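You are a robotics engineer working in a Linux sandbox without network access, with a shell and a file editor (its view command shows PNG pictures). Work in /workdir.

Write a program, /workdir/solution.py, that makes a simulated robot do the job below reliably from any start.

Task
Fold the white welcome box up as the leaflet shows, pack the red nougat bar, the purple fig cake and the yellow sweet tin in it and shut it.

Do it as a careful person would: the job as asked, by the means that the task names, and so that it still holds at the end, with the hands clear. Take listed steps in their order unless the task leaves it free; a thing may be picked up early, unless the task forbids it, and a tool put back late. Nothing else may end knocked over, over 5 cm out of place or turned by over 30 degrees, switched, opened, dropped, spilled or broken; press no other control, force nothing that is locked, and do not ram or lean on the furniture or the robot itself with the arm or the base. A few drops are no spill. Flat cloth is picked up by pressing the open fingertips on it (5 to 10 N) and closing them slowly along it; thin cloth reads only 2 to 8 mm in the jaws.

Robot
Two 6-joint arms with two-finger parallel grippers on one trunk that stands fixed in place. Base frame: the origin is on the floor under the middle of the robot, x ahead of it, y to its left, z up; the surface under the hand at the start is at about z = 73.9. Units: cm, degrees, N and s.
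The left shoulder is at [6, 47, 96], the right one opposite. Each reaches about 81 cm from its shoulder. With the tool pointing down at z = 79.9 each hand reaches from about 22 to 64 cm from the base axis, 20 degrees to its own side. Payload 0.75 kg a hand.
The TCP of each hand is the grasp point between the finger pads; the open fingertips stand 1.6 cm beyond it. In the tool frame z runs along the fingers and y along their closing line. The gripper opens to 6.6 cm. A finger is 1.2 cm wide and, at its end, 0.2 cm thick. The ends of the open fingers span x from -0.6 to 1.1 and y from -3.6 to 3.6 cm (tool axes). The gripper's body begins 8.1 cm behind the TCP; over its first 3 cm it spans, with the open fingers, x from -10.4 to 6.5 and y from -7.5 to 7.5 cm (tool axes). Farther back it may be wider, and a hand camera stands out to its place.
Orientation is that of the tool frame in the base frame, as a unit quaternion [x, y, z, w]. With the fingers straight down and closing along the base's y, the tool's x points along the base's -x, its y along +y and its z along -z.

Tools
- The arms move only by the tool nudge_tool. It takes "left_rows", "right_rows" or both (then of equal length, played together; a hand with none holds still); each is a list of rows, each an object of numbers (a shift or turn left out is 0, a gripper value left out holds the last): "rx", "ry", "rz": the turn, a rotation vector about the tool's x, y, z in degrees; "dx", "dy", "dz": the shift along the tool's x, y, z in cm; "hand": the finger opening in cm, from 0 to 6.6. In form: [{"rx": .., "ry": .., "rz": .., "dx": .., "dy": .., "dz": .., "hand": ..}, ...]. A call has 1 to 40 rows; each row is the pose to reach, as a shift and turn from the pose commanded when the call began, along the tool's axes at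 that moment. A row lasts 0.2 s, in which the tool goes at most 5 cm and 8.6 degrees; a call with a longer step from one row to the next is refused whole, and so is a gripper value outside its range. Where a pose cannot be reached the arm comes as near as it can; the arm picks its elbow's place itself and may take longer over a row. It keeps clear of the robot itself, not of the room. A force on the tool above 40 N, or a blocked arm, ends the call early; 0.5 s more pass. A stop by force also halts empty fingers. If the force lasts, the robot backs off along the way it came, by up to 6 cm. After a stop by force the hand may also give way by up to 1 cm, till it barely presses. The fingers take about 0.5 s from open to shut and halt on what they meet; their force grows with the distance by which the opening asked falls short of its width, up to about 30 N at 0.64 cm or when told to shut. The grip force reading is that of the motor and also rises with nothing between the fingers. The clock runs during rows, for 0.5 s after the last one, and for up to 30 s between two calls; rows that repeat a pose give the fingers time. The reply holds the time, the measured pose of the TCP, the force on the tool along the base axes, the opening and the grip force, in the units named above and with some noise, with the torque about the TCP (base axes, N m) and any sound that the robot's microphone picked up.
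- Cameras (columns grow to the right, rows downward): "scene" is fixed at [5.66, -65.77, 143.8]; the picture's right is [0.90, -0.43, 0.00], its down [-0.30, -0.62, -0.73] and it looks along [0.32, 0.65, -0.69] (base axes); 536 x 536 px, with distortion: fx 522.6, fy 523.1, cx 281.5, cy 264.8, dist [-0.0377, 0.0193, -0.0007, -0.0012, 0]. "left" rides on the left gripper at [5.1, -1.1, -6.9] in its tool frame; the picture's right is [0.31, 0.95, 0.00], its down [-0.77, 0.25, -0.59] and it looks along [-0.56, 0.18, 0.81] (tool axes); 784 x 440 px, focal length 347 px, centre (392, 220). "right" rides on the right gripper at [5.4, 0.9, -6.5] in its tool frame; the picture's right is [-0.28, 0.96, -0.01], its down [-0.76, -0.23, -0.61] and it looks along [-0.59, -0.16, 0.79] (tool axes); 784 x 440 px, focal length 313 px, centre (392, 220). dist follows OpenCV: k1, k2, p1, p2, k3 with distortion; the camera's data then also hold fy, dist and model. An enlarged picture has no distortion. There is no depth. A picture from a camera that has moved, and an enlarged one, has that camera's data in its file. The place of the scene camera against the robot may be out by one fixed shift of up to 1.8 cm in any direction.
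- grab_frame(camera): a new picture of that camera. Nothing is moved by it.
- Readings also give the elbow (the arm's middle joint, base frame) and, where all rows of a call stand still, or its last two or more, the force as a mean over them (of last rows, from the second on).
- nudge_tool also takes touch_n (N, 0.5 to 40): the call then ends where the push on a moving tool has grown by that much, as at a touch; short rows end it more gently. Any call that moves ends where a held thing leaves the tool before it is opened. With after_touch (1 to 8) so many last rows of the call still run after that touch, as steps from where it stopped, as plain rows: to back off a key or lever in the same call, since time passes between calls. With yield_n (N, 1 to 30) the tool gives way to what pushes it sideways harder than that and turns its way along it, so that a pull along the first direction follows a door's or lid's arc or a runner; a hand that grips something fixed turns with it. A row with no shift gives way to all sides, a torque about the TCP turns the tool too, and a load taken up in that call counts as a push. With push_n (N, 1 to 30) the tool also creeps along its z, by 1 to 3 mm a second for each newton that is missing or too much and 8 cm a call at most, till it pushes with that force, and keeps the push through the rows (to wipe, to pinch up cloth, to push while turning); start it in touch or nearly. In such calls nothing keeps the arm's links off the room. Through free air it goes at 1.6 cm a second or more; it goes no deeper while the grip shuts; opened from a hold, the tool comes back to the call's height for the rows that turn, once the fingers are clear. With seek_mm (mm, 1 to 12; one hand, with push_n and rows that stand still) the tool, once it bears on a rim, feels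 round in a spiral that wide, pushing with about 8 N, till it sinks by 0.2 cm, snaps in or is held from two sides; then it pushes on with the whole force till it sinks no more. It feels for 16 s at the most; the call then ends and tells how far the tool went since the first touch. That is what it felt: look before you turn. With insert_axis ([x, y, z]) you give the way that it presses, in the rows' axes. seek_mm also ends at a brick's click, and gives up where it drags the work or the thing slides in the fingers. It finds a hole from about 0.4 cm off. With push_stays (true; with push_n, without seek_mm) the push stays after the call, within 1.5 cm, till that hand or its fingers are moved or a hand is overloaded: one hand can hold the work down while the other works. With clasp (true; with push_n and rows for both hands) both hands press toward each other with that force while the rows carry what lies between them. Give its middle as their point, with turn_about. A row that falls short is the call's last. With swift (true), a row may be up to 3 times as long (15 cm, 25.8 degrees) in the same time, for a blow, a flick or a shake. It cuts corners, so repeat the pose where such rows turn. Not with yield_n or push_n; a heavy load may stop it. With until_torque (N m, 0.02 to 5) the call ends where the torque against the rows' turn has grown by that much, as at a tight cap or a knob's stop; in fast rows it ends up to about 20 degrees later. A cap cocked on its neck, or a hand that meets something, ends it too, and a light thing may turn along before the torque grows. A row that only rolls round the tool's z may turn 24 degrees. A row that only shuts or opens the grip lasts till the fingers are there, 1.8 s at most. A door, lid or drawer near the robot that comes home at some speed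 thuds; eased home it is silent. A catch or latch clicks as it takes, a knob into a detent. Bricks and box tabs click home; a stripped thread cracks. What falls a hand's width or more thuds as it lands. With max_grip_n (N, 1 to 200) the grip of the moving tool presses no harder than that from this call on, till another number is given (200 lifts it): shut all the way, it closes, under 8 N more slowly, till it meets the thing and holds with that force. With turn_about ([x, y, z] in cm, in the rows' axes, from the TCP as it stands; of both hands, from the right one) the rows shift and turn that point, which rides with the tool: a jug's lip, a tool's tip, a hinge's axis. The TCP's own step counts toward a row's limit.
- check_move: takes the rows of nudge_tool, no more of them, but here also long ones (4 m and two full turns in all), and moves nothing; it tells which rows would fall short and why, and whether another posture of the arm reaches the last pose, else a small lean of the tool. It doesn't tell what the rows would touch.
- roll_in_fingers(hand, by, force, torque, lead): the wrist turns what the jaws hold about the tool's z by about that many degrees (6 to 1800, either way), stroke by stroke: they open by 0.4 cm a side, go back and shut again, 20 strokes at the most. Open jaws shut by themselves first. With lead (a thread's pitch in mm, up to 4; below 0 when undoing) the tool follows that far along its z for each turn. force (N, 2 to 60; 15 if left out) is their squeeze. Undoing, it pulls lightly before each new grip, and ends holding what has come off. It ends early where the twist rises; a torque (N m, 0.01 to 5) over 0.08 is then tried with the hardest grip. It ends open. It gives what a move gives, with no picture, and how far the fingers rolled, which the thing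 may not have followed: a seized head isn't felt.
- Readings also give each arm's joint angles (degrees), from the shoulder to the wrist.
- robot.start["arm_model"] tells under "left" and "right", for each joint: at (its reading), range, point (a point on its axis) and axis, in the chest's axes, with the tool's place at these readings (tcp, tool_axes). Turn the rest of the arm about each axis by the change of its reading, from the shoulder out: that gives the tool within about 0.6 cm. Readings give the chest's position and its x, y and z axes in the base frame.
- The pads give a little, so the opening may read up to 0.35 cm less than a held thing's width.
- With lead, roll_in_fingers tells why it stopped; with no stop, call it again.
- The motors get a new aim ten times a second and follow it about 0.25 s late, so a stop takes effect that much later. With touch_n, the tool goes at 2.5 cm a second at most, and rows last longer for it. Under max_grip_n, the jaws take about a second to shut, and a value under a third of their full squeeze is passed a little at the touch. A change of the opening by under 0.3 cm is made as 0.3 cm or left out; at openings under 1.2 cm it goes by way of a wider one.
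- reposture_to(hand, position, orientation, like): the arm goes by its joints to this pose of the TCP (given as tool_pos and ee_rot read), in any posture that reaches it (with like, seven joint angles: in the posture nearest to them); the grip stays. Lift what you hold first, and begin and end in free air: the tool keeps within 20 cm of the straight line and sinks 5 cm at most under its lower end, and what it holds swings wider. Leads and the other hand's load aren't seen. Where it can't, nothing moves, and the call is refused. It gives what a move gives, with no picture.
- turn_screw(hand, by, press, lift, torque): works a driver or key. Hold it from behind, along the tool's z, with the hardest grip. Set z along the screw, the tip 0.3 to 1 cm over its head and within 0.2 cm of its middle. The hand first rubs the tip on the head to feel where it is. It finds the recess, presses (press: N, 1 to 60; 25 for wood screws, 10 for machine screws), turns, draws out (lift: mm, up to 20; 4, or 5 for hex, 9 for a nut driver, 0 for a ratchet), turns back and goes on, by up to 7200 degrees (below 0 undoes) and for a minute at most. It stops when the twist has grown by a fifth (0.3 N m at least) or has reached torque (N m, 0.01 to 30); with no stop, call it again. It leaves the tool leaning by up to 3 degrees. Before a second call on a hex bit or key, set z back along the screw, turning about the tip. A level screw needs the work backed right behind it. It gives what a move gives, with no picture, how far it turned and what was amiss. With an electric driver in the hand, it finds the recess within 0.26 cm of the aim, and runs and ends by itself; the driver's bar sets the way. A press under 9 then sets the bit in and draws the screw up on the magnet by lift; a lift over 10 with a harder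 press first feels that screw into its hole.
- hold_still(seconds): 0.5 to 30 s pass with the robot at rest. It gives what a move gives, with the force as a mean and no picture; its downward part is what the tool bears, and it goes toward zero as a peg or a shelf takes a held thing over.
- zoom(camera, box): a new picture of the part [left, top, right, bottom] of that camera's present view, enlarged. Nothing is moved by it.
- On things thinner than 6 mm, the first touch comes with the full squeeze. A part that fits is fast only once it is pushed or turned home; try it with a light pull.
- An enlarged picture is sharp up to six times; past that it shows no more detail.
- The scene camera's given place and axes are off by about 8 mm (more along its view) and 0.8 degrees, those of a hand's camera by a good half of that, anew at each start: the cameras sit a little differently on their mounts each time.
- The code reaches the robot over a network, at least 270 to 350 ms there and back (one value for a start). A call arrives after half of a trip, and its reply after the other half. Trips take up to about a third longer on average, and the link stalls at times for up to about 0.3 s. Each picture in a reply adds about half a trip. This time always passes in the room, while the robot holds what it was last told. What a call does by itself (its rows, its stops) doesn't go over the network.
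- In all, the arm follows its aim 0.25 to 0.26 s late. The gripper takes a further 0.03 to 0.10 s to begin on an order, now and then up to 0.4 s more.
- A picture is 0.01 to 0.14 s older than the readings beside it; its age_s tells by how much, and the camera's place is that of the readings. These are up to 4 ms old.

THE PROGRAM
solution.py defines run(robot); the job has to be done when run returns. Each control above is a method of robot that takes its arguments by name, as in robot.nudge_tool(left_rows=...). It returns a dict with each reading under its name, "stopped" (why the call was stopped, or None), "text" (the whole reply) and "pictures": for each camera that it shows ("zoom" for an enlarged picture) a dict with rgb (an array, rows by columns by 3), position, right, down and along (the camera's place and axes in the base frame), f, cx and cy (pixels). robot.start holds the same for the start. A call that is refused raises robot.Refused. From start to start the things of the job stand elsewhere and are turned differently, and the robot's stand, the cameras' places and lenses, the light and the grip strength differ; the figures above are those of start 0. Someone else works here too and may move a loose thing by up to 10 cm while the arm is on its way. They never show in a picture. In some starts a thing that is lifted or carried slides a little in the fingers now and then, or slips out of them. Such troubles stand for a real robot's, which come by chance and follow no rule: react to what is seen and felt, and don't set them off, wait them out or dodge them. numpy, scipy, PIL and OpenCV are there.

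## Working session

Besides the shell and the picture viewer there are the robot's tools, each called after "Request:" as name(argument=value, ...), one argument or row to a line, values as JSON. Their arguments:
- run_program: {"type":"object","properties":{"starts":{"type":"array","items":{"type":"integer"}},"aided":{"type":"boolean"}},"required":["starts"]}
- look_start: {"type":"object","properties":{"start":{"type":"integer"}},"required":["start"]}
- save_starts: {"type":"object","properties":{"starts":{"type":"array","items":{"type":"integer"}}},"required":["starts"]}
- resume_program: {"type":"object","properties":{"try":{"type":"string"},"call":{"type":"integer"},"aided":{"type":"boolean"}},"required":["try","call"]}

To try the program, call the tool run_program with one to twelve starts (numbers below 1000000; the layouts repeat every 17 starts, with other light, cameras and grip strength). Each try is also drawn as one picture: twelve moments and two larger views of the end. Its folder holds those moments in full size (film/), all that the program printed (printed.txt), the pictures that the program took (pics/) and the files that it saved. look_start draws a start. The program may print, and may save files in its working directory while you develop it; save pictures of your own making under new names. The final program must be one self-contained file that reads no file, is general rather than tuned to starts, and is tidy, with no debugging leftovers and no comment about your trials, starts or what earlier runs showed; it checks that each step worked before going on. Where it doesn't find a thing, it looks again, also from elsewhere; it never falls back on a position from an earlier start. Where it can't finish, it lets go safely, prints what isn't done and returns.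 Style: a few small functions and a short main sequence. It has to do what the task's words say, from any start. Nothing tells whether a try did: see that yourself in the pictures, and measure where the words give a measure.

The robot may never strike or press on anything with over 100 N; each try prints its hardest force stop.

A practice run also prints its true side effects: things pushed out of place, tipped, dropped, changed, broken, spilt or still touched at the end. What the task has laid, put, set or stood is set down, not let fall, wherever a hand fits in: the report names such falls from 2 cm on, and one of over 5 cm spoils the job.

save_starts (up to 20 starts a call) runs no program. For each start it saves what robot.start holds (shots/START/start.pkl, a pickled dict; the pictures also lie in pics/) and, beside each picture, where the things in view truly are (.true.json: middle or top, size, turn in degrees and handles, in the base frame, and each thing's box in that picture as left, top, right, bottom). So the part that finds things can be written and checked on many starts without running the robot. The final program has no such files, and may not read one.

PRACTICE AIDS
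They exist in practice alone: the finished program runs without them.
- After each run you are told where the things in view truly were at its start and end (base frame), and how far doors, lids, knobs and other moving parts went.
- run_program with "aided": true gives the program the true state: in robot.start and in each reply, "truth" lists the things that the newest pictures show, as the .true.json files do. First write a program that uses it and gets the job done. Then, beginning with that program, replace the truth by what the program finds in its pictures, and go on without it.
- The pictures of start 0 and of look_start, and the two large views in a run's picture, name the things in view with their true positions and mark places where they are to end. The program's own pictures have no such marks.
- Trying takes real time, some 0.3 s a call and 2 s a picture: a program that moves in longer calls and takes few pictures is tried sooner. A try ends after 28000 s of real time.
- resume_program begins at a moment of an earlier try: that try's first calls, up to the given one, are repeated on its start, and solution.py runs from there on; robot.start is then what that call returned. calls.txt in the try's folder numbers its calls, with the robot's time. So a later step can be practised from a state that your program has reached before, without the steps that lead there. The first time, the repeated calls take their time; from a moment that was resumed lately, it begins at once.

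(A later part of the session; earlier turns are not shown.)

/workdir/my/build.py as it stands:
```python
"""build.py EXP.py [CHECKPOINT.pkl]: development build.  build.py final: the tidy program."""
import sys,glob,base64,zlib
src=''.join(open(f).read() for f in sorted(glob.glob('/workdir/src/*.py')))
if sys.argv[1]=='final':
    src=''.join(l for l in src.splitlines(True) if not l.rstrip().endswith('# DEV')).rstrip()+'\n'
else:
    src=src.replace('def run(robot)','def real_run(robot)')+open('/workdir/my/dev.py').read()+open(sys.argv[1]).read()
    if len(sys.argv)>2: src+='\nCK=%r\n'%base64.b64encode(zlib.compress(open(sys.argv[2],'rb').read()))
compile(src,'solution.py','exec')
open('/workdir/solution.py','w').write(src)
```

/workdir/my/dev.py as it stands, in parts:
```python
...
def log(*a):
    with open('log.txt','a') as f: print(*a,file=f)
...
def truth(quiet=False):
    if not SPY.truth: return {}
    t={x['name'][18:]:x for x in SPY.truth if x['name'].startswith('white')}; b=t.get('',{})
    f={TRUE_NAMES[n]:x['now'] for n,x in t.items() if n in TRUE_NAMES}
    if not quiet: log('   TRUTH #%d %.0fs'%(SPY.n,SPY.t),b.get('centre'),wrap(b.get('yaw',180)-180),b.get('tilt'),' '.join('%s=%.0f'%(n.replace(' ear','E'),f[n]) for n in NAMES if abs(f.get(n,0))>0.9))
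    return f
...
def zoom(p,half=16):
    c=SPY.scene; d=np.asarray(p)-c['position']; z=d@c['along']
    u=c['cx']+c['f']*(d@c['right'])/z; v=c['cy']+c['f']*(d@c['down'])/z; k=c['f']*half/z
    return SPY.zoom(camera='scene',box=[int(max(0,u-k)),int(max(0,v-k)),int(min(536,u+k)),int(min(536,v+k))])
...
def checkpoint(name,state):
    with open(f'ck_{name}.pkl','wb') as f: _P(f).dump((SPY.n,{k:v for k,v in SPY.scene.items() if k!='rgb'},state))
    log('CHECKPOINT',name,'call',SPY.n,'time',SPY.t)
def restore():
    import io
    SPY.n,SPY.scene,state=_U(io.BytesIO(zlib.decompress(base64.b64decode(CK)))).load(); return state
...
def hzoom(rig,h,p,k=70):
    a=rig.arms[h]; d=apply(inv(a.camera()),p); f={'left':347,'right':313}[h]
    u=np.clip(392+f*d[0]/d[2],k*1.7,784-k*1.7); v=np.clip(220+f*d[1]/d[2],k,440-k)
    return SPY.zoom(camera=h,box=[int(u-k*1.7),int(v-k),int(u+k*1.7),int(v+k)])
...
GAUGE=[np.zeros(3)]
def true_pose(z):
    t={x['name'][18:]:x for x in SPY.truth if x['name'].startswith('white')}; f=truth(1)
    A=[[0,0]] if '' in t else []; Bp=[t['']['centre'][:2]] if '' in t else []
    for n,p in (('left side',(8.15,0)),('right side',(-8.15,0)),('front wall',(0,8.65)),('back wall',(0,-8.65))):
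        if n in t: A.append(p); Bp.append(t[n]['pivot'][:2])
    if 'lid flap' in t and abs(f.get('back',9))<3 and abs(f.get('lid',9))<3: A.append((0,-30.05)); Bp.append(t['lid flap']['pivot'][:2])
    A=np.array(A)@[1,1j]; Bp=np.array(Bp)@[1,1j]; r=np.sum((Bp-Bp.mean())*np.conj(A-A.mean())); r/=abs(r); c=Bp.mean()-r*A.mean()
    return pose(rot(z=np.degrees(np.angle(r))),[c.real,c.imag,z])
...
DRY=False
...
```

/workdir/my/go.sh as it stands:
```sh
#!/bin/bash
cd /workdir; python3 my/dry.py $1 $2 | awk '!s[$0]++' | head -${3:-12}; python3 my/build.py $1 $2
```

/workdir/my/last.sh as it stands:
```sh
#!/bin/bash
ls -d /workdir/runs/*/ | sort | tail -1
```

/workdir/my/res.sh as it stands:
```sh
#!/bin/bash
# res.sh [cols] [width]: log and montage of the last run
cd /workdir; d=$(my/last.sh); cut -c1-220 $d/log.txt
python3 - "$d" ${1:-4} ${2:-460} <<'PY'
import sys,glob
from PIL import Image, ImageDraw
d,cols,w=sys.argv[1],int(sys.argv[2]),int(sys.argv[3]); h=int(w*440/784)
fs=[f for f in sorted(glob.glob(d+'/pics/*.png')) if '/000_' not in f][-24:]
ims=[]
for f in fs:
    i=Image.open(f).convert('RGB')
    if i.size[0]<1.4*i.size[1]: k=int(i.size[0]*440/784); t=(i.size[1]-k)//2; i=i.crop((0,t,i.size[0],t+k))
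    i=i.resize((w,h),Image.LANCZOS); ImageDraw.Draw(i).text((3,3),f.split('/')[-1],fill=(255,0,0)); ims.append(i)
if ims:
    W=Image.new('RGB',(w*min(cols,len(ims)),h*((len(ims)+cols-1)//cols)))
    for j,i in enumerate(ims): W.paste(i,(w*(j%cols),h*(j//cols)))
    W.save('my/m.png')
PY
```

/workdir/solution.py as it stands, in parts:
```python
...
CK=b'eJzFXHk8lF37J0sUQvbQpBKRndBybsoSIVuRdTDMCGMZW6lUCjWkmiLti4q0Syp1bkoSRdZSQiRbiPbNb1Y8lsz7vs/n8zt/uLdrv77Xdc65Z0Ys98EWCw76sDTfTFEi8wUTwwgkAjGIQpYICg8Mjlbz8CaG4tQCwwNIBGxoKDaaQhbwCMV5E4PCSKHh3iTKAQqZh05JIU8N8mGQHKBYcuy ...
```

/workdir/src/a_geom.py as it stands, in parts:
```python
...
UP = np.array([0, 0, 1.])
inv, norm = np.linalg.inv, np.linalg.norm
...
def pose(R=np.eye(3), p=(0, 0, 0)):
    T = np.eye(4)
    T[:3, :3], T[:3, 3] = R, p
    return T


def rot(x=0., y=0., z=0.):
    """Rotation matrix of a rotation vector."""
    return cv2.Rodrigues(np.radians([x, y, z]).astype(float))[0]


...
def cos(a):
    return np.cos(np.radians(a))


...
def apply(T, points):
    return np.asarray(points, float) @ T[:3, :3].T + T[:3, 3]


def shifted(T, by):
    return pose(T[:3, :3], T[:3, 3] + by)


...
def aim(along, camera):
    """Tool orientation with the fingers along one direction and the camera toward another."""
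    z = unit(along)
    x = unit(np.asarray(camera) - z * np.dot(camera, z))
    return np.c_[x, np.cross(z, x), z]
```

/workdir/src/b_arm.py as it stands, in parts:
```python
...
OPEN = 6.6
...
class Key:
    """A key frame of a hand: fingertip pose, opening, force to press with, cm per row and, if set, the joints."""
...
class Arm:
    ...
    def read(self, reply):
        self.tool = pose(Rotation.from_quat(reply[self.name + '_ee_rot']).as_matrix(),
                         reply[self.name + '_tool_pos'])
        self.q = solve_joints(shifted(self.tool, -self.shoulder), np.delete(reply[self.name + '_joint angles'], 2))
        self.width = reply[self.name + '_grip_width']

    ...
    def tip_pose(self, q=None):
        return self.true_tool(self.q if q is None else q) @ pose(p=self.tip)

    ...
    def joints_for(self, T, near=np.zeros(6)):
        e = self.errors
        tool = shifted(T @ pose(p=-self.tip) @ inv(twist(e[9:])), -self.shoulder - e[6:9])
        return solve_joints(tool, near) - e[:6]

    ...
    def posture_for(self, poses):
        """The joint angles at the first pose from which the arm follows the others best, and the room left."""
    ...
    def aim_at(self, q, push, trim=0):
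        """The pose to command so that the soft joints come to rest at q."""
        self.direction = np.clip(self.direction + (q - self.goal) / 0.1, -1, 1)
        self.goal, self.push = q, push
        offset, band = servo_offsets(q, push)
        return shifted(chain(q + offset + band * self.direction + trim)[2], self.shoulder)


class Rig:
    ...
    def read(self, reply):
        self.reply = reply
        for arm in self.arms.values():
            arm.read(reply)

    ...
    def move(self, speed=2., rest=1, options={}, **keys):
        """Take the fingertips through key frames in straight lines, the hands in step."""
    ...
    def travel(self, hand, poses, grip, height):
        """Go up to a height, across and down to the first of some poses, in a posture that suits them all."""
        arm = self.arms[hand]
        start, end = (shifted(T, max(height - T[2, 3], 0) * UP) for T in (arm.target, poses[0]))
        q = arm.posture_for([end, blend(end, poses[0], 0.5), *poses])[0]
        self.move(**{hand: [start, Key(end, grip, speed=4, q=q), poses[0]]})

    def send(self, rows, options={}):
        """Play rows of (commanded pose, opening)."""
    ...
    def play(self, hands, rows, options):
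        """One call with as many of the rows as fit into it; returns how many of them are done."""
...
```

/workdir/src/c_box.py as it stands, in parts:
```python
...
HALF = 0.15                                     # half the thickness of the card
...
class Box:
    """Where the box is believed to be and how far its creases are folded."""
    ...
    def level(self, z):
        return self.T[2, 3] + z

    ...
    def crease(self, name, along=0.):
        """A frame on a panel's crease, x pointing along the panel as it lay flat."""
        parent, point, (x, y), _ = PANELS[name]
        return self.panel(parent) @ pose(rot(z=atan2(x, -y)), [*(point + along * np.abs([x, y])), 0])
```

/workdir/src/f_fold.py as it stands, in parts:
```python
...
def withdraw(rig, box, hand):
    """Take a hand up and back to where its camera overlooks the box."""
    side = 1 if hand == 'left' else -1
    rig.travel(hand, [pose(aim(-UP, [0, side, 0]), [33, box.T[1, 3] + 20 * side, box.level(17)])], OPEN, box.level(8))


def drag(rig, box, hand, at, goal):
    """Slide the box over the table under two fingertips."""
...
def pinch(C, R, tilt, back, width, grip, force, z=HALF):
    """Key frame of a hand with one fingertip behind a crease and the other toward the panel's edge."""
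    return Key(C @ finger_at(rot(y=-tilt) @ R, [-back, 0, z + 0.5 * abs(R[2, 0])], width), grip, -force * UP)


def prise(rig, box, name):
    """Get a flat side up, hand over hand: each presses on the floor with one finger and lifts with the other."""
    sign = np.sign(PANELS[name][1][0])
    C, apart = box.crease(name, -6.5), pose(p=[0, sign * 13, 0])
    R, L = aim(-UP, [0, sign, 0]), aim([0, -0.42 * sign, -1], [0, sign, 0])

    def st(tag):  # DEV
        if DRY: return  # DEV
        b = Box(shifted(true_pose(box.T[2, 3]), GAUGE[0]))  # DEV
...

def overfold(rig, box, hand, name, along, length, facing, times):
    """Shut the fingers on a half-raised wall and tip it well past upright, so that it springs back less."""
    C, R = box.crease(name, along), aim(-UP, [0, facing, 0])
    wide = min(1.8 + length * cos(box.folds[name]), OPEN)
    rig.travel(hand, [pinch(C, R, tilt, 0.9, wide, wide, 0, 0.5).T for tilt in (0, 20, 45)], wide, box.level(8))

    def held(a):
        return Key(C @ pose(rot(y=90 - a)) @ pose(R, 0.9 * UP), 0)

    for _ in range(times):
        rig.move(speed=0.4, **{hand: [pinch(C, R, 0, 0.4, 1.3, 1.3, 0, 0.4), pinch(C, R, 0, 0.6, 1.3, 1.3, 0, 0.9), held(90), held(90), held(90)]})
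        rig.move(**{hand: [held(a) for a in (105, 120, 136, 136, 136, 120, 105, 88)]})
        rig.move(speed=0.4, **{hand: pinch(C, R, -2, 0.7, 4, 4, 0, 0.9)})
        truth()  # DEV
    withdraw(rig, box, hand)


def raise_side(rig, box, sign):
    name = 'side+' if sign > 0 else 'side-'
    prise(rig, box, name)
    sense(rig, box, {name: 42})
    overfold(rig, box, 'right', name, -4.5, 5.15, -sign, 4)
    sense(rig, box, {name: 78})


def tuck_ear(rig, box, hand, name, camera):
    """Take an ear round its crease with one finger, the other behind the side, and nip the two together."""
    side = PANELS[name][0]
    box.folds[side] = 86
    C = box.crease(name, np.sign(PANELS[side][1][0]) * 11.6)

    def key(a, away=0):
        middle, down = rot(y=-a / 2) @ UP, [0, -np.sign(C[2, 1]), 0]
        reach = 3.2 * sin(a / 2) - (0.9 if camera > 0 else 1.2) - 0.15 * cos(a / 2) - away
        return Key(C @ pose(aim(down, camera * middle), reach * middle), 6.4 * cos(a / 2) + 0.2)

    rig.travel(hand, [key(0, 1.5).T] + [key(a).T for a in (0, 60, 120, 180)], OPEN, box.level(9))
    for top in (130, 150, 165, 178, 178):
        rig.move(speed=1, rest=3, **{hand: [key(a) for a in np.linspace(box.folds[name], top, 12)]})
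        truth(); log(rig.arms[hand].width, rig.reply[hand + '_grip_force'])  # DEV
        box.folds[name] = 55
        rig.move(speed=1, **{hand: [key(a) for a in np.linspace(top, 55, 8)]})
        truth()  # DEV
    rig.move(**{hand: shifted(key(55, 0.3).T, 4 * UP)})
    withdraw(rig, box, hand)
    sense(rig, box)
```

```bash
cd /workdir && cat > my/e2.py <<'EOF'
def main(robot):
    rig,sv,box=restore(); GAUGE[0]=np.array([-.54,0,0])
    for name,L,force,lean in (('back ear+',5.66,15,0),('back ear-',5.66,10,.25)):
        s=1 if name[-1]=='+' else -1
        C=C0=box.crease(name,s*10.9); cam=np.sign(C[0,1])*s; R=aim([0,cam*lean,-1],[0,cam,0]); a=rig.arms['right']
        def st(tag):
            if DRY: return
            bb=Box(shifted(true_pose(box.T[2,3]),GAUGE[0]))
            log(tag,np.array(sorted((inv(C0)@a.tip_pose()@[0,k*a.width/2,0,1])[[0,2]].tolist() for k in (1,-1))).ravel(),a.width,rig.reply['right_grip_force'],'phi',truth(1).get(name),'crease',(inv(C0)@bb.crease(name,s*10.9))[:2,3])
        b=6.55-L
        rig.travel('right',[pinch(C,R,t,b-.7,OPEN,OPEN,0,z).T for t,z in ((-6,1.5),(25,.2),(50,.2))],OPEN,box.level(8))
        rig.move(speed=.3,right=[pinch(C,R,-6,k,OPEN,OPEN,f,.5) for k,f in ((b-.7,0),(b-.7,4))]); st('touch')
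        for k in (0,.7,1.4,2): rig.move(speed=.3,right=pinch(C,R,-6,b+k,OPEN,OPEN,3,.5)); st('slide')
        hzoom(rig,'right',apply(C,[4,0,0]))
        C=C@pose(p=[(inv(C)@a.tip_pose())[0,3]+OPEN/2-L+.05,0,0])
        rig.move(speed=.3,right=[pinch(C,R,t,b+.1,OPEN,OPEN,f) for t,f in ((-4,6),(-3,force),(-1.3,force))]); st('down')
        rig.move(speed=.3,rest=3,right=pinch(C,R,-1.3,b,6.5,6.2,force)); st('pinch')
        for t in range(10,51,10):
            rig.move(speed=.4,right=pinch(C,R,t,b,6.5-.3*(t/50)**2,6.2 if t<30 else 5.85,force)); st(t)
        rig.move(speed=.5,right=[pinch(C,R,50,b,6.2,None,0),pinch(C,R,45,b,OPEN,OPEN,0,1),pinch(C,R,0,0,OPEN,OPEN,0,2)]); st('off')
        withdraw(rig,box,'right'); sense(rig,box)
EOF
my/go.sh my/e2.py runs/034_start11/ck_mid.pkl 0; python3 -c "
import json
for x in json.load(open('/workdir/shots/11/pics/000_scene.true.json')):
    if 'ear' in x['name'] or 'side' in x['name']: print(x)
" 2>&1 | cut -c1-330
```

```text
Traceback (most recent call last):
  File "<string>", line 4, in <module>
    if 'ear' in x['name'] or 'side' in x['name']: print(x)
                ~^^^^^^^^
TypeError: string indices must be integers, not 'str'
```

Request:
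resume_program(
  try="034_start11",
  call=72,
  aided=true,
)

```text
start 11: the program ran to its end; ended at 201 s after 29 calls; force stops 1, the hardest at 42 N; side effects: none; picture: runs/036_start11/film.png
truly, at the start (base frame, cm): white welcome box middle [31.9, -5.5, 73.8], turned -180.0 degrees; red nougat bar middle [23.4, 24.8, 74.6], turned -79.0 degrees; white welcome box inside top [31.9, -5.7, 74.0], turned -180.0 degrees; purple fig cake middle [32.1, 43.4, 74.7], turned -91.0 degrees; yellow sweet tin middle [33.0, 29.5, 74.7], turned 93.0 degrees; white welcome box left side middle [42.6, -5.5, 73.8], turned to -0.0 degrees (shut 90.0, open 0.0); white welcome box front wall middle [31.9, 5.7, 73.8], turned to -0.0 degrees (shut 90.0, open 0.0); white welcome box left front ear middle [42.6, 5.7, 73.8], turned to -0.0 degrees (shut 90.0, open 0.0); white welcome box wall top middle [31.9, 8.6, 73.8], turned to -0.0 degrees (shut 90.0, open 0.0); white welcome box back wall middle [31.9, -16.8, 73.8], turned to -0.0 degrees (shut 90.0, open 0.0); white welcome box right side middle [21.2, -5.5, 73.8], turned to -0.0 degrees (shut 90.0, open 0.0); white welcome box left back ear middle [42.6, -16.7, 73.8], turned to 0.0 degrees (shut 90.0, open 0.0); white welcome box inner wall middle [31.9, 11.4, 73.8], turned to -0.0 degrees (shut 90.0, open 0.0); white welcome box right front ear middle [21.2, 5.7, 73.8], turned to -0.0 degrees (shut 90.0, open 0.0); tennis ball middle [55.2, 31.5, 77.4], turned 118.0 degrees; white welcome box right back ear middle [21.2, -16.7, 73.8], turned to 0.0 degrees (shut 90.0, open 0.0)
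truly, at the end (base frame, cm): white welcome box middle [34.5, -13.5, 73.9], turned -178.0 degrees; red nougat bar middle [23.4, 24.8, 74.6], turned -79.0 degrees; white welcome box inside top [34.5, -13.6, 74.0], turned -178.0 degrees; purple fig cake middle [32.1, 43.4, 74.7], turned -91.0 degrees; yellow sweet tin middle [33.0, 29.5, 74.7], turned 93.0 degrees; white welcome box right back ear middle [24.2, -25.0, 73.9], turned to 0.9 degrees (shut 90.0, open 0.0); white welcome box back wall middle [34.9, -24.7, 73.9], turned to 0.0 degrees (shut 90.0, open 0.0); white welcome box right lid wing middle [25.6, -36.0, 73.9], turned to 0.0 degrees (shut 90.0, open 0.0); white welcome box right side middle [23.7, -13.8, 73.9], turned to 0.0 degrees (shut 90.0, open 0.0); white welcome box lid middle [35.2, -35.4, 73.9], turned to -0.0 degrees (shut 90.0, open 0.0); white welcome box left back ear middle [45.5, -24.0, 75.0], turned to 23.4 degrees (shut 90.0, open 0.0); white welcome box left lid wing middle [44.9, -35.4, 73.9], turned to 0.0 degrees (shut 90.0, open 0.0); white welcome box lid flap middle [35.6, -45.6, 73.8], turned to 0.0 degrees (shut 90.0, open 0.0); white welcome box right front ear middle [23.4, -2.6, 73.9], turned to -0.0 degrees (shut 90.0, open 0.0); white welcome box left side middle [45.2, -13.1, 73.9], turned to 0.1 degrees (shut 90.0, open 0.0); white welcome box front wall middle [34.1, -2.2, 73.9], turned to -0.0 degrees (shut 90.0, open 0.0)
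truly, parts that move: white welcome box left side turns from 90 (shut) to 0 (open) degrees: -0 at the start, -0.1 to 0.1 on the way, 0.1 at the end; white welcome box front wall turns from 90 (shut) to 0 (open) degrees: -0 at the start, -0 to -0 on the way, -0 at the end; white welcome box left front ear turns from 90 (shut) to 0 (open) degrees: -0 at the start, -0 to -0 on the way, -0 at the end; white welcome box wall top turns from 90 (shut) to 0 (open) degrees: -0 at the start, -0 to -0 on the way, -0 at the end; white welcome box back wall turns from 90 (shut) to 0 (open) degrees: -0 at the start, -0 to -0 on the way, 0 at the end; white welcome box right side turns from 90 (shut) to 0 (open) degrees: -0 at the start, -0 to -0 on the way, 0 at the end; white welcome box left back ear turns from 90 (shut) to 0 (open) degrees: 0 at the start, 0 to 53.1 on the way, 23.4 at the end; white welcome box inner wall turns from 90 (shut) to 0 (open) degrees: -0 at the start, -0 to -0 on the way, -0 at the end
```

```bash
cd /workdir && my/res.sh 4 460
```

```text
touch [-0.11  0.63  6.43 -0.05] 6.58 0.1 phi 0.0 crease [-0.01 -0.01]
slide [-0.16  0.59  6.4  -0.07] 6.59 0.3 phi 0.0 crease [-0.01 -0.01]
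slide [-0.22  0.59  6.34 -0.04] 6.59 0.5 phi 0.0 crease [-0.01 -0.01]
slide [-0.58  0.57  5.97 -0.04] 6.59 0.6 phi 0.0 crease [-0.01 -0.01]
slide [-1.47  0.56  5.09 -0.05] 6.59 0.5 phi -0.0 crease [-0.58 -0.08]
down [-1.48  0.2   5.11  0.02] 6.59 0.2 phi 0.0 crease [-0.73 -0.15]
pinch [-1.38  0.19  4.99  0.04] 6.37 5.0 phi 0.2 crease [-0.68 -0.15]
10 [-1.37  0.22  4.86  1.25] 6.32 3.7 phi 12.1 crease [-0.66 -0.17]
20 [-1.36  0.21  4.54  2.3 ] 6.26 1.7 phi 23.1 crease [-0.66 -0.17]
30 [-1.17  0.24  4.05  3.14] 5.97 4.1 phi 32.7 crease [-0.67 -0.13]
40 [-1.24  0.26  3.33  4.  ] 5.9 2.6 phi 43.4 crease [-0.72 -0.07]
50 [-1.36  0.2   2.49  4.63] 5.86 0.9 phi 53.1 crease [-0.79  0.02]
off [-0.56  1.88  6.03  1.89] 6.59 0.1 phi 23.4 crease [-0.9  -0.24]
   TRUTH #93 185s [34.5, -13.5, 73.9] 2.0 0 backE+=23
touch [-0.1   0.91  6.46  0.23] 6.59 0.1 phi 0.9 crease [ 0.01 -0.01]
slide [-0.16  0.83  6.4   0.24] 6.59 0.1 phi 0.9 crease [ 0.01 -0.01]
slide [-0.2   0.75  6.38  0.24] 6.61 0.4 phi 0.9 crease [ 0.01 -0.01]
   !! 99 stopped in row 4 (right hand): the force on the tool passed its limit at 42 N (the readings are from after the stop); the commanded pose is now the measured one
ht=pinch(C,R,-6,b+k,OPEN,OPEN,3,.5)); st('slide')
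                           ~~~~~~~~^^^^^^^^^^^^^^^^^^^^^^^^^^^^^^^^^^^^^^^^^^^^^^^^^
  File "solution.py", line 275, in move
    self.send({h: [(self.arms[h].aim_at(q, push), grip) for q, push, grip in rows[1:] + rows[-1:] * rest]
    ~~~~~~~~~^^^^^^^^^^^^^^^^^^^^^^^^^^^^^^^^^^^^^^^^^^^^^^^^^^^^^^^^^^^^^^^^^^^^^^^^^^^^^^^^^^^^^^^^^^^^
               for h, rows in plan.items()}, options)
               ^^^^^^^^^^^^^^^^^^^^^^^^^^^^^^^^^^^^^^
  File "solution.py", line 294, in send
    played = played[self.play(hands, played[:40], options):]
                    ~~~~~~~~~^^^^^^^^^^^^^^^^^^^^^^^^^^^^^
  File "solution.py", line 312, in play
    raise Failed(reason)
<run_path>.Failed: stopped in row 4 (right hand): the force on the tool passed its limit at 42 N (the readings are from after the stop); the commanded pose is now the measured one

   TRUTH #101 200s [34.5, -13.5, 73.9] 2.0 0 backE+=23
```

```bash
cd /workdir && for r in 013 016 019 021 023 026 028; do echo "== $r"; sed -n '/^def main/,/^CK=/p' runs/${r}_start11/solution.py | grep -v '^CK' | grep -i "move" | cut -c1-190 | tail -4; grep -n "^def bend" -A22 runs/${r}_start11/solution.py | grep -i "move" | cut -c1-170; done 2>/dev/null | head -60; grep -l swift runs/*/solution.py
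```

```text
== 013
    rig.move(speed=.3,rest=2,right=[P(0,0,.3),Key(P(0,0,.3),push=[0,0,-18])]); show(rig,B,['right'])
        rig.move(speed=.3,left=[Q(0,19.8,1),Q(0,19.8,-.05),Key(Q(0,19.6,-.05),push=[0,0,-press])]); show(rig,B,['left'])
            rig.move(speed=.3,left=Key(Q(0,y,-.05),push=[0,-press*.5,-press])); show(rig,B,['left']); f=truth()
        rig.move(speed=.5,left=[Q(0,19.8,0),Q(0,19.8,1)])
== 016
    rig.move(speed=.5,right=Key(P(10,[7.3,-6,.2],OPEN),OPEN,[0,0,-12])); truth()
    rig.move(speed=.5,left=Q(50,11,12.6,.3))
        rig.move(speed=.8,left=[E(x) for x in np.linspace(a0,a,5)]); truth()
        rig.move(speed=.8,left=[E(x) for x in np.linspace(a,back,5)]); truth(); a0=back
== 019
        rig.move(rest=2,right=Key(Q(-3.5,[7.3,-3,.3],w0+.15),w0,[0,0,-N])); st()
            rig.move(speed=.6,right=[Key(Q(-3.5+t*(top+3.5),[7.3+.5*t,-3,.3],w0+.2-t),w0-1.1*t,[0,0,-N]) for t in ts]); st()
        rig.move(rest=3,speed=.6,right=Key(Q(top,[7.7,-3,.3],OPEN),OPEN,[0,0,-5])); truth()
        rig.move(speed=1,right=Key(Q(top,[7.5,-3,1],OPEN),OPEN))
== 021
    rig.move(speed=.4,right=Key(Q(-3,[7.6,-3,.3],1.2),1.2,[0,0,-N])); st()
        rig.move(speed=.6,rest=3,right=[G(max(a0,80),1.2),G(max(a0,85),0)])
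        rig.move(speed=1,right=[G(x,0) for x in np.linspace(max(a0,85),a,4)]); st()
        rig.move(speed=1,right=[G(x,g) for x,g in ((a-10,1),(a-25,3),(a-25,5))]); truth()
== 023
        rig.move(speed=1,right=[E(x) for x in np.linspace(55,a,8)]); st()
        rig.move(speed=1,right=[E(x) for x in np.linspace(a,50,8)]); truth()
    rig.move(speed=1,right=[E(x) for x in np.linspace(55,a,8)]+[Key(E(a),push=[0,0,-10])]); st(); robot.hold_still(seconds=30); zoom(sv.box[:3,3]+[8,0,0],16)
    rig.move(speed=1,right=[E(x) for x in np.linspace(a,50,8)]); truth()
== 026
    rig.move(speed=.6,right=[key(48,1,6.4,6.4,22),key(0,1,6.4,6.4,22)]); st('back')
        rig.move(speed=.6,right=key(a,1-a/100,w-a/50,w-.3-a/50,22)); st('roll')
    rig.move(speed=.6,right=[key(40,.6,w,w,22),key(0,.6,w,w,22)]); st('back')
        rig.move(speed=.6,right=key(0,.6,w,w,15)); st('shut')
712-    rig.move(speed=0.6, rest=3, **{hand: [box.panel(name) @ grasp, Key(box.panel(name) @ grasp, 0)]})
717-        rig.move(**{hand: poses})
721-    rig.move(speed=1, **{hand: [Key(arm.target, grip) for grip in (1, 2, 2.5, 2.5)] + [arm.target @ pose(p=-5 * UP)]})
== 028
    rig.move(speed=.3,right=[key(-2.7,1.6,OPEN,OPEN,f) for f in (6,12,24)]); st('press')
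    rig.move(rest=2,right=[key(-2.7,1.5,6.5,6.6,24,side=5),key(-2.7,1.45,6.5,6.1,24,side=10)]); st('close')
        rig.move(speed=.6,right=[key(a-4,1.4-.2*min(i+1,4),g+.3,g,24,side=10),key(a,1.4-.2*min(i+1,4),g+.3,g,24,side=10)]); st('roll')
    rig.move(speed=.6,right=[key(47,.6,5.3,5.3,24),key(20,.6,5.8,5.8,24),key(-2,.6,5.8,5.8,24)]); st('back')
712-    rig.move(speed=0.6, rest=3, **{hand: [box.panel(name) @ grasp, Key(box.panel(name) @ grasp, 0)]})
717-        rig.move(**{hand: poses})
721-    rig.move(speed=1, **{hand: [Key(arm.target, grip) for grip in (1, 2, 2.5, 2.5)] + [arm.target @ pose(p=-5 * UP)]})
```

```bash
cd /workdir
cat > my/e2.py <<'EOF'
def main(robot):
    rig,sv,box=restore(); GAUGE[0]=np.array([-.54,0,0]); a=rig.arms['right']
    for name,along,L,force,gf,step,cam in (('side+',-5,5.15,18,10,7.5,1),('wing+',-23,4.43,18,10,13,1),('flap',0,4.27,18,6,7.5,1)):
        C=box.crease(name,along); R=aim([0,0,-1],[0,cam,0])
        def st(tag):
            if DRY: return
            bb=Box(shifted(true_pose(box.T[2,3]),GAUGE[0]))
            log(tag,np.array(sorted((inv(C)@a.tip_pose()@[0,k*a.width/2,0,1])[[0,2]].tolist() for k in (1,-1))).ravel(),a.width,rig.reply['right_grip_force'],'phi',truth(1).get(name),'crease',(inv(C)@bb.crease(name,along))[:2,3])
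        b=6-L
        rig.travel('right',[pinch(C,R,t,b,OPEN,OPEN,0,z).T for t,z in ((-1.3,1.5),(25,.2),(50,.2))],OPEN,box.level(8))
        rig.move(speed=.3,right=[pinch(C,R,-1.5,b,OPEN,OPEN,f) for f in (0,6,force)]); st('down')
        rig.move(speed=.3,rest=5,options=dict(max_grip_n=gf),right=pinch(C,R,-1.5,b,6,0,force)); st('pinch')
        rows=[]
        for t in np.linspace(0,52,int(52/step)+2)[1:]:
            k=pinch(C,R,t,b,5.95-.5*(t/50)**2,0,force); rows.append([(a.aim_at(a.joints_for(k.T,a.goal),k.push),0)])
        if DRY: rig.send({'right':[r[0] for r in rows]})
        else:
            t0=SPY.t; rig.play(['right'],rows,dict(swift=True) if step>8 else {}); log(SPY.t-t0)
        st('roll'); zoom(C[:3,3],12)
        rig.move(speed=.5,right=[pinch(C,R,50,b,5.5,OPEN,0),pinch(C,R,45,b,OPEN,OPEN,0,1),pinch(C,R,0,0.5,OPEN,OPEN,0,2)]); st('off')
        withdraw(rig,box,'right'); sense(rig,box)
EOF
my/go.sh my/e2.py runs/034_start11/ck_mid.pkl 30
```

```text
travel r 32 leaf=0.9 
 r 8 leaf=0.4 
 r 6 leaf=0.7 
 r 7 table=1.9 leaf=2.7 body=1.9floor right room=1 [  45.   32.  112.  -59.   22. -174.] 
Traceback (most recent call last):
  File "/workdir/my/dry.py", line 59, in <module>
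    try: main(None)
         ~~~~^^^^^^
  File "<string>", line 20, in main
  File "/workdir/solution.py", line 274, in move
    raise Failed(f'the {h} arm cannot reach a pose')
Failed: the right arm cannot reach a pose

time [14.200000000000001]
```

```bash
cd /workdir && python3 - <<'EOF'
s=open('my/e2.py').read()
s=s.replace("C=box.crease(name,along); R=aim([0,0,-1],[0,cam,0])","C=box.crease(name,along); R=max((aim(-UP,[0,c,0]) for c in (1,-1)),key=lambda R:a.posture_for([pinch(C,R,t,1,OPEN,0,0).T for t in (0,15,30,52)])[1])")
open('my/e2.py','w').write(s)
EOF
my/go.sh my/e2.py runs/034_start11/ck_mid.pkl 30
```

```text
travel r 12 leaf=0.9 
 r 8 leaf=0.4 
 r 6 leaf=0.7 
 r 7 table=1.9 leaf=2.8 body=1.9floor 
 r 18 table=2.2 leaf=1.0 body=2.2floor 
withdraw>travel r 11 leaf=1.8 
travel r 10 leaf=2.0 
 r 8 leaf=1.5 
 r 6 leaf=1.8 
 r 5 table=1.9 body=1.9lid right pitch=8 
 r 35 table=2.2 leaf=1.4 body=2.2lid right pitch=7 
withdraw>travel r 9 leaf=2.1 
 r 7 table=1.9 body=1.9lid 
 r 18 table=2.2 body=2.2lid 
time [58.400000000000006]
```

Request:
resume_program(
  try="034_start11",
  call=72,
  aided=true,
)

```text
start 11: the program ran to its end; ended at 220 s after 34 calls; force stops 0; side effects: none; picture: runs/037_start11/film.png
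truly, at the start (base frame, cm): white welcome box middle [31.9, -5.5, 73.8], turned -180.0 degrees; red nougat bar middle [23.4, 24.8, 74.6], turned -79.0 degrees; white welcome box inside top [31.9, -5.7, 74.0], turned -180.0 degrees; purple fig cake middle [32.1, 43.4, 74.7], turned -91.0 degrees; yellow sweet tin middle [33.0, 29.5, 74.7], turned 93.0 degrees; white welcome box left side middle [42.6, -5.5, 73.8], turned to -0.0 degrees (shut 90.0, open 0.0); white welcome box front wall middle [31.9, 5.7, 73.8], turned to -0.0 degrees (shut 90.0, open 0.0); white welcome box left front ear middle [42.6, 5.7, 73.8], turned to -0.0 degrees (shut 90.0, open 0.0); white welcome box wall top middle [31.9, 8.6, 73.8], turned to -0.0 degrees (shut 90.0, open 0.0); white welcome box back wall middle [31.9, -16.8, 73.8], turned to -0.0 degrees (shut 90.0, open 0.0); white welcome box right side middle [21.2, -5.5, 73.8], turned to -0.0 degrees (shut 90.0, open 0.0); white welcome box left back ear middle [42.6, -16.7, 73.8], turned to 0.0 degrees (shut 90.0, open 0.0); white welcome box inner wall middle [31.9, 11.4, 73.8], turned to -0.0 degrees (shut 90.0, open 0.0); white welcome box right front ear middle [21.2, 5.7, 73.8], turned to -0.0 degrees (shut 90.0, open 0.0); tennis ball middle [55.2, 31.5, 77.4], turned 118.0 degrees; white welcome box right back ear middle [21.2, -16.7, 73.8], turned to 0.0 degrees (shut 90.0, open 0.0)
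truly, at the end (base frame, cm): white welcome box middle [34.8, -14.3, 73.9], turned -179.0 degrees; red nougat bar middle [23.4, 24.8, 74.6], turned -79.0 degrees; white welcome box inside top [34.8, -14.5, 74.0], turned -179.0 degrees; purple fig cake middle [32.1, 43.4, 74.7], turned -91.0 degrees; yellow sweet tin middle [33.0, 29.5, 74.7], turned 93.0 degrees; white welcome box lid middle [35.3, -36.3, 73.8], turned to -0.0 degrees (shut 90.0, open 0.0); white welcome box right lid wing middle [25.6, -36.8, 73.9], turned to 1.1 degrees (shut 90.0, open 0.0); white welcome box back wall middle [35.1, -25.6, 73.8], turned to 0.0 degrees (shut 90.0, open 0.0); white welcome box left lid wing middle [45.0, -36.4, 73.9], turned to 0.3 degrees (shut 90.0, open 0.0); white welcome box right back ear middle [24.4, -25.7, 73.9], turned to 0.4 degrees (shut 90.0, open 0.0); white welcome box lid flap middle [35.5, -46.5, 73.9], turned to 0.1 degrees (shut 90.0, open 0.0); white welcome box left back ear middle [45.8, -25.3, 73.9], turned to 0.5 degrees (shut 90.0, open 0.0); white welcome box right side middle [24.1, -14.6, 73.9], turned to 0.3 degrees (shut 90.0, open 0.0); tennis ball middle [55.2, 31.5, 77.4], turned 118.0 degrees; white welcome box left side middle [45.5, -14.1, 73.9], turned to 0.8 degrees (shut 90.0, open 0.0); blue trinket dish middle [55.2, 31.5, 74.7], turned -62.0 degrees
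truly, parts that move: white welcome box left side turns from 90 (shut) to 0 (open) degrees: -0 at the start, -0 to 1 on the way, 0.8 at the end; white welcome box front wall turns from 90 (shut) to 0 (open) degrees: -0 at the start, -0 to 0.6 on the way, 0 at the end; white welcome box left front ear turns from 90 (shut) to 0 (open) degrees: -0 at the start, -0 to 0.5 on the way, 0.5 at the end; white welcome box wall top turns from 90 (shut) to 0 (open) degrees: -0 at the start, -0 to -0 on the way, -0 at the end; white welcome box back wall turns from 90 (shut) to 0 (open) degrees: -0 at the start, -0.5 to -0 on the way, 0 at the end; white welcome box right side turns from 90 (shut) to 0 (open) degrees: -0 at the start, -0 to 0.3 on the way, 0.3 at the end; white welcome box left back ear turns from 90 (shut) to 0 (open) degrees: 0 at the start, 0 to 0.6 on the way, 0.5 at the end; white welcome box inner wall turns from 90 (shut) to 0 (open) degrees: -0 at the start, -0 to -0 on the way, 0 at the end
```

```bash
cd /workdir && my/res.sh 4 460
```

```text
down [-0.74  0.18  5.79  0.03] 6.54 0.1 phi 0.0 crease [0.   0.03]
pinch [-0.76  0.18  5.01  0.01] 5.78 9.0 phi 0.1 crease [-0.07  0.  ]
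3.0
roll [-0.74  0.29  0.15  1.31] 1.36 0.0 phi 1.0 crease [ 0.15 -0.32]
off [-0.59  1.95  6.    1.97] 6.59 0.0 phi 0.9 crease [-0.16 -0.21]
   TRUTH #82 166s [34.8, -14.3, 73.9] 1.0 0 
down [-1.59  0.25  5.    0.04] 6.59 0.0 phi 0.2 crease [0.08 0.02]
pinch [-1.57  0.26  4.33  0.11] 5.9 8.7 phi 0.4 crease [0.08 0.02]
   !! out of reach right ["row 3 (row 3: the arm can't take that pose from this posture; short by 1.6 cm and 5.0 degrees)"]
3.1999999999999886
roll [-0.64  0.6   1.37  1.39] 2.16 0.1 phi 0.3 crease [ 0.55 -0.11]
off [-0.55  1.99  6.04  2.01] 6.59 0.1 phi 0.3 crease [ 0.45 -0.  ]
   TRUTH #94 194s [35.0, -14.3, 73.9] 1.0 0 
down [-1.68  0.3   4.9   0.12] 6.58 0.1 phi 0.1 crease [-0. -0.]
pinch [-1.64  0.3   4.06  0.16] 5.7 8.4 phi 0.4 crease [ 0.02 -0.  ]
2.3000000000000114
roll [-1.46  0.4   0.33  2.48] 2.74 0.0 phi 0.1 crease [0.2  0.07]
off [-0.55  1.99  6.03  2.  ] 6.58 0.0 phi 0.1 crease [-0.   -0.04]
   TRUTH #106 218s [34.8, -14.3, 73.9] 1.0 0 wing-=1
   TRUTH #106 218s [34.8, -14.3, 73.9] 1.0 0 wing-=1
```

```bash
cd /workdir
python3 - <<'EOF'
s=open('src/f_fold.py').read()
a=s.index('def prise('); b=s.index('def overfold(')
s=s[:a]+'''def prise(rig, box, hand, name, along, length, facing, lean=0., top=52):
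    """Bend a low panel up: one finger presses behind the crease, the other takes the edge, and the hand rolls."""
    C, R = box.crease(name, along), aim([0, lean, -1], [0, facing, 0])
    reach = length * cos(box.folds[name])
    back = min(OPEN - reach - 0.5, 0.9)

    def key(tilt, grip, force, z=HALF):
        return pinch(C, R, tilt, back, grip or back + reach - 0.3 * (tilt / 50) ** 2, grip, force, z)

    def st(tag):  # DEV
        if DRY: return  # DEV
        a = rig.arms[hand]; bb = Box(shifted(true_pose(box.T[2, 3]), GAUGE[0]))  # DEV
        log(name, tag, np.array(sorted((inv(bb.crease(name, along)) @ a.tip_pose() @ [0, k * a.width / 2, 0, 1])[[0, 2]].tolist() for k in (1, -1))).ravel(), a.width, rig.reply[hand + '_grip_force'], {k: round(v) for k, v in truth(1).items() if abs(v) > 2})  # DEV

    wide = min(back + reach + 0.7, OPEN)
    rig.travel(hand, [key(tilt, wide, 0, 1).T for tilt in (0, top / 2, top)], wide, box.level(8))
    rig.move(speed=0.3, **{hand: [key(-1.5, wide, force) for force in (0, 6, 18)]})
    rig.move(speed=0.3, rest=4, options={'max_grip_n': 10}, **{hand: key(-1.5, 0, 18)})
    st('pinch')  # DEV
    rig.move(**{hand: [key(tilt, 0, 18) for tilt in np.linspace(0, top, 9)[1:]]})
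    st('roll')  # DEV
    rig.move(speed=1, options={'max_grip_n': 200}, **{hand: [key(top, OPEN, 8)] * 2 + [key(top - 5, OPEN, 0, 1), key(0, OPEN, 0, 2)]})
    st('off')  # DEV


'''+s[b:]
a=s.index('def raise_side('); b=s.index('def tuck_ear(')
s=s[:a]+'''def raise_side(rig, box, sign):
    side, ear = (name + ('+' if sign > 0 else '-') for name in ('side', 'back ear'))
    prise(rig, box, 'right', ear, sign * 10.9, 5.66, 1, 0.1 * sign)
    sense(rig, box, {ear: 23})
    prise(rig, box, 'right', side, -9.8, 5, -sign)
    sense(rig, box, {side: 17})
    prise(rig, box, 'right', side, -6, 5.15, -sign)
    sense(rig, box, {side: 38})
    overfold(rig, box, 'right', side, -8.3, 5.15, -sign, 3)
    sense(rig, box, {side: 75})


'''+s[b:]
open('src/f_fold.py','w').write(s)
EOF
cat > my/e6.py <<'EOF'
def main(robot):
    rig,sv,box=restore(); GAUGE[0]=np.array([-.54,0,0])
    def go(x,y):
        drag(rig,box,'right',(0,-7),pose(p=[x,y,box.T[2,3]])); withdraw(rig,box,'right'); sense(rig,box)
    raise_side(rig,box,1)
    go(38.5,-14)
    raise_side(rig,box,-1)
    go(35,-2)
    checkpoint('sides',(rig,sv,box))
EOF
my/go.sh my/e6.py runs/034_start11/ck_mid.pkl 50
```

```text
raise_side>prise>travel r 20 leaf=2.2 
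raise_side>prise r 7 leaf=1.8 
raise_side>prise r 5 leaf=1.8 
raise_side>prise r 10 table=1.9 leaf=1.0 body=1.9floor 
raise_side>prise r 14 table=2.2 leaf=1.1 body=2.2floor 
raise_side>prise>travel r 21 leaf=1.1 
raise_side>prise r 7 leaf=0.4 
raise_side>prise r 6 leaf=0.6 
raise_side>prise r 18 table=1.9 leaf=1.7 body=1.9back 
raise_side>prise r 20 table=2.3 leaf=1.4 body=2.3floor 
raise_side>prise>travel r 9 leaf=1.1 
raise_side>prise r 7 leaf=0.5 
raise_side>prise r 6 leaf=0.7 
raise_side>prise r 15 table=1.9 leaf=1.7 body=1.9floor 
raise_side>prise r 17 table=2.3 leaf=1.4 body=2.3floor 
raise_side>overfold>travel r 9 leaf=1.3 fing=0.5floor 
raise_side>overfold r 11 leaf=1.6 
raise_side>overfold r 33 table=1.4 leaf=3.0 body=1.4floor 
raise_side>overfold r 5 leaf=1.7 
raise_side>overfold r 9 leaf=2.1 
raise_side>overfold>withdraw>travel r 11 leaf=2.3 fing=-0.1side+ 
go>drag r 6 body=2.8back ear+ 
go>drag r 3 body=2.8back ear+ 
raise_side>prise>travel r 20 plat=0.9 
raise_side>prise r 7 plat=0.9 
raise_side>prise r 5 plat=0.9 
raise_side>prise r 10 table=1.9 plat=0.9 body=1.9side- 
raise_side>prise r 14 table=2.3 plat=0.9 body=2.3side- 
raise_side>prise>travel r 21 plat=2.2 
raise_side>prise r 10 table=1.9 body=1.9back 
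raise_side>prise r 14 table=2.3 body=2.3floor 
raise_side>prise r 10 table=1.9 body=1.9floor 
raise_side>overfold>travel r 9 fing=0.5floor 
raise_side>overfold r 21 table=1.4 body=1.4floor 
raise_side>overfold>withdraw>travel r 10 fing=-0.1side- 
-- sides 198s
time [197.99999999999994]
```

```bash
cd /workdir && sed -i "s/sign \* 10.9, 5.66, 1, 0.1 \* sign)/sign * 10.9, 5.66, sign, 0.1 * sign)/" src/f_fold.py && my/go.sh my/e6.py runs/034_start11/ck_mid.pkl 50 | grep -i "plat\|room\|fail"
```

```text
(no output)
```

Request:
resume_program(
  try="034_start11",
  call=72,
  aided=true,
)

```text
start 11: the program ran to its end; ended at 278 s after 58 calls; force stops 1, the hardest at 42 N; side effects: gift right side is still touched; picture: runs/038_start11/film.png
truly, at the start (base frame, cm): white welcome box middle [31.9, -5.5, 73.8], turned -180.0 degrees; red nougat bar middle [23.4, 24.8, 74.6], turned -79.0 degrees; white welcome box inside top [31.9, -5.7, 74.0], turned -180.0 degrees; purple fig cake middle [32.1, 43.4, 74.7], turned -91.0 degrees; yellow sweet tin middle [33.0, 29.5, 74.7], turned 93.0 degrees; white welcome box left side middle [42.6, -5.5, 73.8], turned to -0.0 degrees (shut 90.0, open 0.0); white welcome box front wall middle [31.9, 5.7, 73.8], turned to -0.0 degrees (shut 90.0, open 0.0); white welcome box left front ear middle [42.6, 5.7, 73.8], turned to -0.0 degrees (shut 90.0, open 0.0); white welcome box wall top middle [31.9, 8.6, 73.8], turned to -0.0 degrees (shut 90.0, open 0.0); white welcome box back wall middle [31.9, -16.8, 73.8], turned to -0.0 degrees (shut 90.0, open 0.0); white welcome box right side middle [21.2, -5.5, 73.8], turned to -0.0 degrees (shut 90.0, open 0.0); white welcome box left back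 ear middle [42.6, -16.7, 73.8], turned to 0.0 degrees (shut 90.0, open 0.0); white welcome box inner wall middle [31.9, 11.4, 73.8], turned to -0.0 degrees (shut 90.0, open 0.0); white welcome box right front ear middle [21.2, 5.7, 73.8], turned to -0.0 degrees (shut 90.0, open 0.0); tennis ball middle [55.2, 31.5, 77.4], turned 118.0 degrees; white welcome box right back ear middle [21.2, -16.7, 73.8], turned to 0.0 degrees (shut 90.0, open 0.0)
truly, at the end (base frame, cm): white welcome box middle [38.5, -13.5, 74.2], turned -176.0 degrees; red nougat bar middle [23.4, 24.8, 74.6], turned -79.0 degrees; white welcome box inside top [38.5, -13.7, 74.4], turned -176.0 degrees; purple fig cake middle [32.1, 43.4, 74.7], turned -91.0 degrees; yellow sweet tin middle [33.0, 29.5, 74.7], turned 93.0 degrees; white welcome box right back ear middle [28.5, -25.1, 75.2], turned to 24.8 degrees (shut 90.0, open 0.0); white welcome box right side middle [27.8, -14.2, 74.0], turned to -2.3 degrees (shut 90.0, open 0.0); white welcome box back wall middle [39.2, -24.7, 74.2], turned to -0.6 degrees (shut 90.0, open 0.0); white welcome box right lid wing middle [30.3, -36.3, 74.0], turned to 0.5 degrees (shut 90.0, open 0.0); white welcome box lid middle [39.9, -35.4, 74.1], turned to -0.1 degrees (shut 90.0, open 0.0); white welcome box left back ear middle [47.7, -24.1, 76.9], turned to 9.9 degrees (shut 90.0, open 0.0); white welcome box right front ear middle [27.1, -3.0, 74.0], turned to 0.5 degrees (shut 90.0, open 0.0); white welcome box left side middle [47.5, -12.9, 76.8], turned to 70.0 degrees (shut 90.0, open 0.0); white welcome box front wall middle [37.8, -2.3, 74.2], turned to 0.1 degrees (shut 90.0, open 0.0); white welcome box left lid wing middle [49.6, -35.1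, 74.2], turned to 0.1 degrees (shut 90.0, open 0.0); white welcome box wall top middle [37.6, 0.6, 74.2], turned to 0.2 degrees (shut 90.0, open 0.0)
truly, parts that move: white welcome box left side turns from 90 (shut) to 0 (open) degrees: -0 at the start, -0.1 to 89.1 on the way, 70 at the end; white welcome box front wall turns from 90 (shut) to 0 (open) degrees: -0 at the start, -0.1 to 0.5 on the way, 0.1 at the end; white welcome box left front ear turns from 90 (shut) to 0 (open) degrees: -0 at the start, -0.8 to 0.1 on the way, -0.8 at the end; white welcome box wall top turns from 90 (shut) to 0 (open) degrees: -0 at the start, -0 to 0.3 on the way, 0.2 at the end; white welcome box back wall turns from 90 (shut) to 0 (open) degrees: -0 at the start, -0.6 to 1.3 on the way, -0.6 at the end; white welcome box right side turns from 90 (shut) to 0 (open) degrees: -0 at the start, -2.3 to 0.7 on the way, -2.3 at the end; white welcome box left back ear turns from 90 (shut) to 0 (open) degrees: 0 at the start, 0 to 53.2 on the way, 9.9 at the end; white welcome box inner wall turns from 90 (shut) to 0 (open) degrees: -0 at the start, -0 to 0.3 on the way, 0.3 at the end
```

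```bash
cd /workdir && my/res.sh 4 460
```

```text
back ear+ pinch [-0.53  0.22  5.68  0.06] 6.21 9.1 {}
back ear+ roll [-0.29  0.26  3.31  4.62] 5.66 9.4 {'back ear+': 53}
back ear+ off [-0.16  1.99  6.42  2.02] 6.58 0.1 {'back ear+': 23}
   TRUTH #81 163s [34.5, -14.1, 73.9] 2.0 0 backE+=23
side+ pinch [-0.95  0.2   4.83  0.01] 5.79 8.8 {'back ear+': 22}
side+ roll [0.3  0.19 3.2  3.63] 4.5 7.4 {'back ear+': 29, 'side+': 46}
side+ off [0.   2.02 6.59 2.04] 6.59 0.1 {'back ear+': 24, 'side+': 19}
   TRUTH #90 184s [33.8, -14.1, 73.9] 1.0 0 side+=19 backE+=24 backE-=1
side+ pinch [-0.94  0.18  4.68  0.02] 5.62 9.2 {'back ear+': 24, 'side+': 19}
side+ roll [-0.14  0.32  2.7   3.68] 4.4 7.8 {'back ear+': 24, 'side+': 71}
side+ off [-0.1   1.99  6.49  2.02] 6.59 0.0 {'side+': 34, 'back ear+': 24}
   TRUTH #98 201s [33.0, -14.3, 73.9] 1.0 0 side+=34 backE+=24 backE-=1
   !! 100 stopped in row 7 (right hand): the held thing left the tool; the commanded pose is now the measured one
   TRUTH #104 219s [32.8, -14.3, 73.9] 2.0 0 side+=69 backE+=10 backE-=1
   TRUTH #107 232s [32.2, -14.5, 73.9] 4.0 0 side+=70 backE+=10 backE-=1
   TRUTH #110 244s [32.0, -14.6, 73.9] 5.0 0 side+=70 backE+=10
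   TRUTH #114 247s [32.0, -14.6, 73.9] 5.0 0 side+=70 backE+=10
   TRUTH #122 260s [38.5, -13.6, 73.9] 3.0 0 side+=70 backE+=10
back ear- pinch [-0.44  0.35  5.67  0.17] 6.11 8.6 {'back ear+': 10, 'side+': 70}
back ear- roll [-0.49  0.36  3.16  4.81] 5.76 9.9 {'back ear-': 56, 'back ear+': 10, 'side+': 70}
   !! 128 stopped in row 2 (right hand): the force on the tool passed its limit at 42 N (the readings are from after the stop); the commanded pose is now the measured one
    ~~~~~~~~^^^^^^^^^^^^^^^^^^^^^^^^^^^^^^^^^^^^^^^^^^^^^^^^^^^^^^^^^^^^^^^^^^^^^^^^^^^^^^^^^^^^^^^^^^^^^^^^^^^^^^^^^^^^^^^^^^^^^^^^^^
  File "solution.py", line 275, in move
    self.send({h: [(self.arms[h].aim_at(q, push), grip) for q, push, grip in rows[1:] + rows[-1:] * rest]
    ~~~~~~~~~^^^^^^^^^^^^^^^^^^^^^^^^^^^^^^^^^^^^^^^^^^^^^^^^^^^^^^^^^^^^^^^^^^^^^^^^^^^^^^^^^^^^^^^^^^^^
               for h, rows in plan.items()}, options)
               ^^^^^^^^^^^^^^^^^^^^^^^^^^^^^^^^^^^^^^
  File "solution.py", line 294, in send
    played = played[self.play(hands, played[:40], options):]
                    ~~~~~~~~~^^^^^^^^^^^^^^^^^^^^^^^^^^^^^
  File "solution.py", line 312, in play
    raise Failed(reason)
<run_path>.Failed: stopped in row 2 (right hand): the force on the tool passed its limit at 42 N (the readings are from after the stop); the commanded pose is now the measured one

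   TRUTH #130 278s [38.5, -13.5, 74.2] 4.0 1 side+=70 backE+=10 side-=-2 backE-=25
```

```bash
cd /workdir
python3 - <<'EOF'
s=open('src/f_fold.py').read()
a=s.index("    rig.move(speed=0.3, rest=4, options={'max_grip_n': 10}"); b=s.index("    st('off')  # DEV")
s=s[:a]+'''    rig.move(rest=0, options={'max_grip_n': 8},
             **{hand: [key(tilt, 0, 18) for tilt in [-1.5] * 7 + [*np.linspace(0, top, 9)[1:]]]})
    st('roll')  # DEV
    held = rig.arms[hand].grip = rig.arms[hand].width + 0.35
    rig.move(speed=1, options={'max_grip_n': 200},
             **{hand: [Key(key(top, 0, 0, z).T, held) for z in (HALF, 0.6, 1)] + [key(top - 15, OPEN, 0, 1.3), key(0, OPEN, 0, 2)]})
'''+s[b:]
s=s.replace("return Key(C @ pose(rot(y=90 - a)) @ pose(R, 0.9 * UP), 0)","return Key(C @ pose(rot(y=90 - a), min(a - 90, 25) / 40 * UP) @ pose(R, 0.9 * UP), 0)")
s=s.replace("""        rig.move(**{hand: [held(a) for a in (105, 120, 136, 136, 136, 120, 105, 88)]})
""","""        rig.move(**{hand: [held(a) for a in (105, 115, 130, 144)]})
        truth()  # DEV
        rig.move(**{hand: [held(a) for a in (130, 115, 105, 88)]})
""")
s=s.replace("overfold(rig, box, 'right', side, -8.3, 5.15, -sign, 3)","overfold(rig, box, 'right', side, -5, 5.15, -sign, 3)")
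open('src/f_fold.py','w').write(s)
EOF
my/go.sh my/e6.py runs/034_start11/ck_mid.pkl 50 | grep -i "plat\|room\|fail\|table=[-0]"
```

```text
raise_side>overfold r 15 table=0.3 body=0.4floor 
raise_side>overfold r 11 table=0.3 leaf=1.7 body=0.4floor 
```

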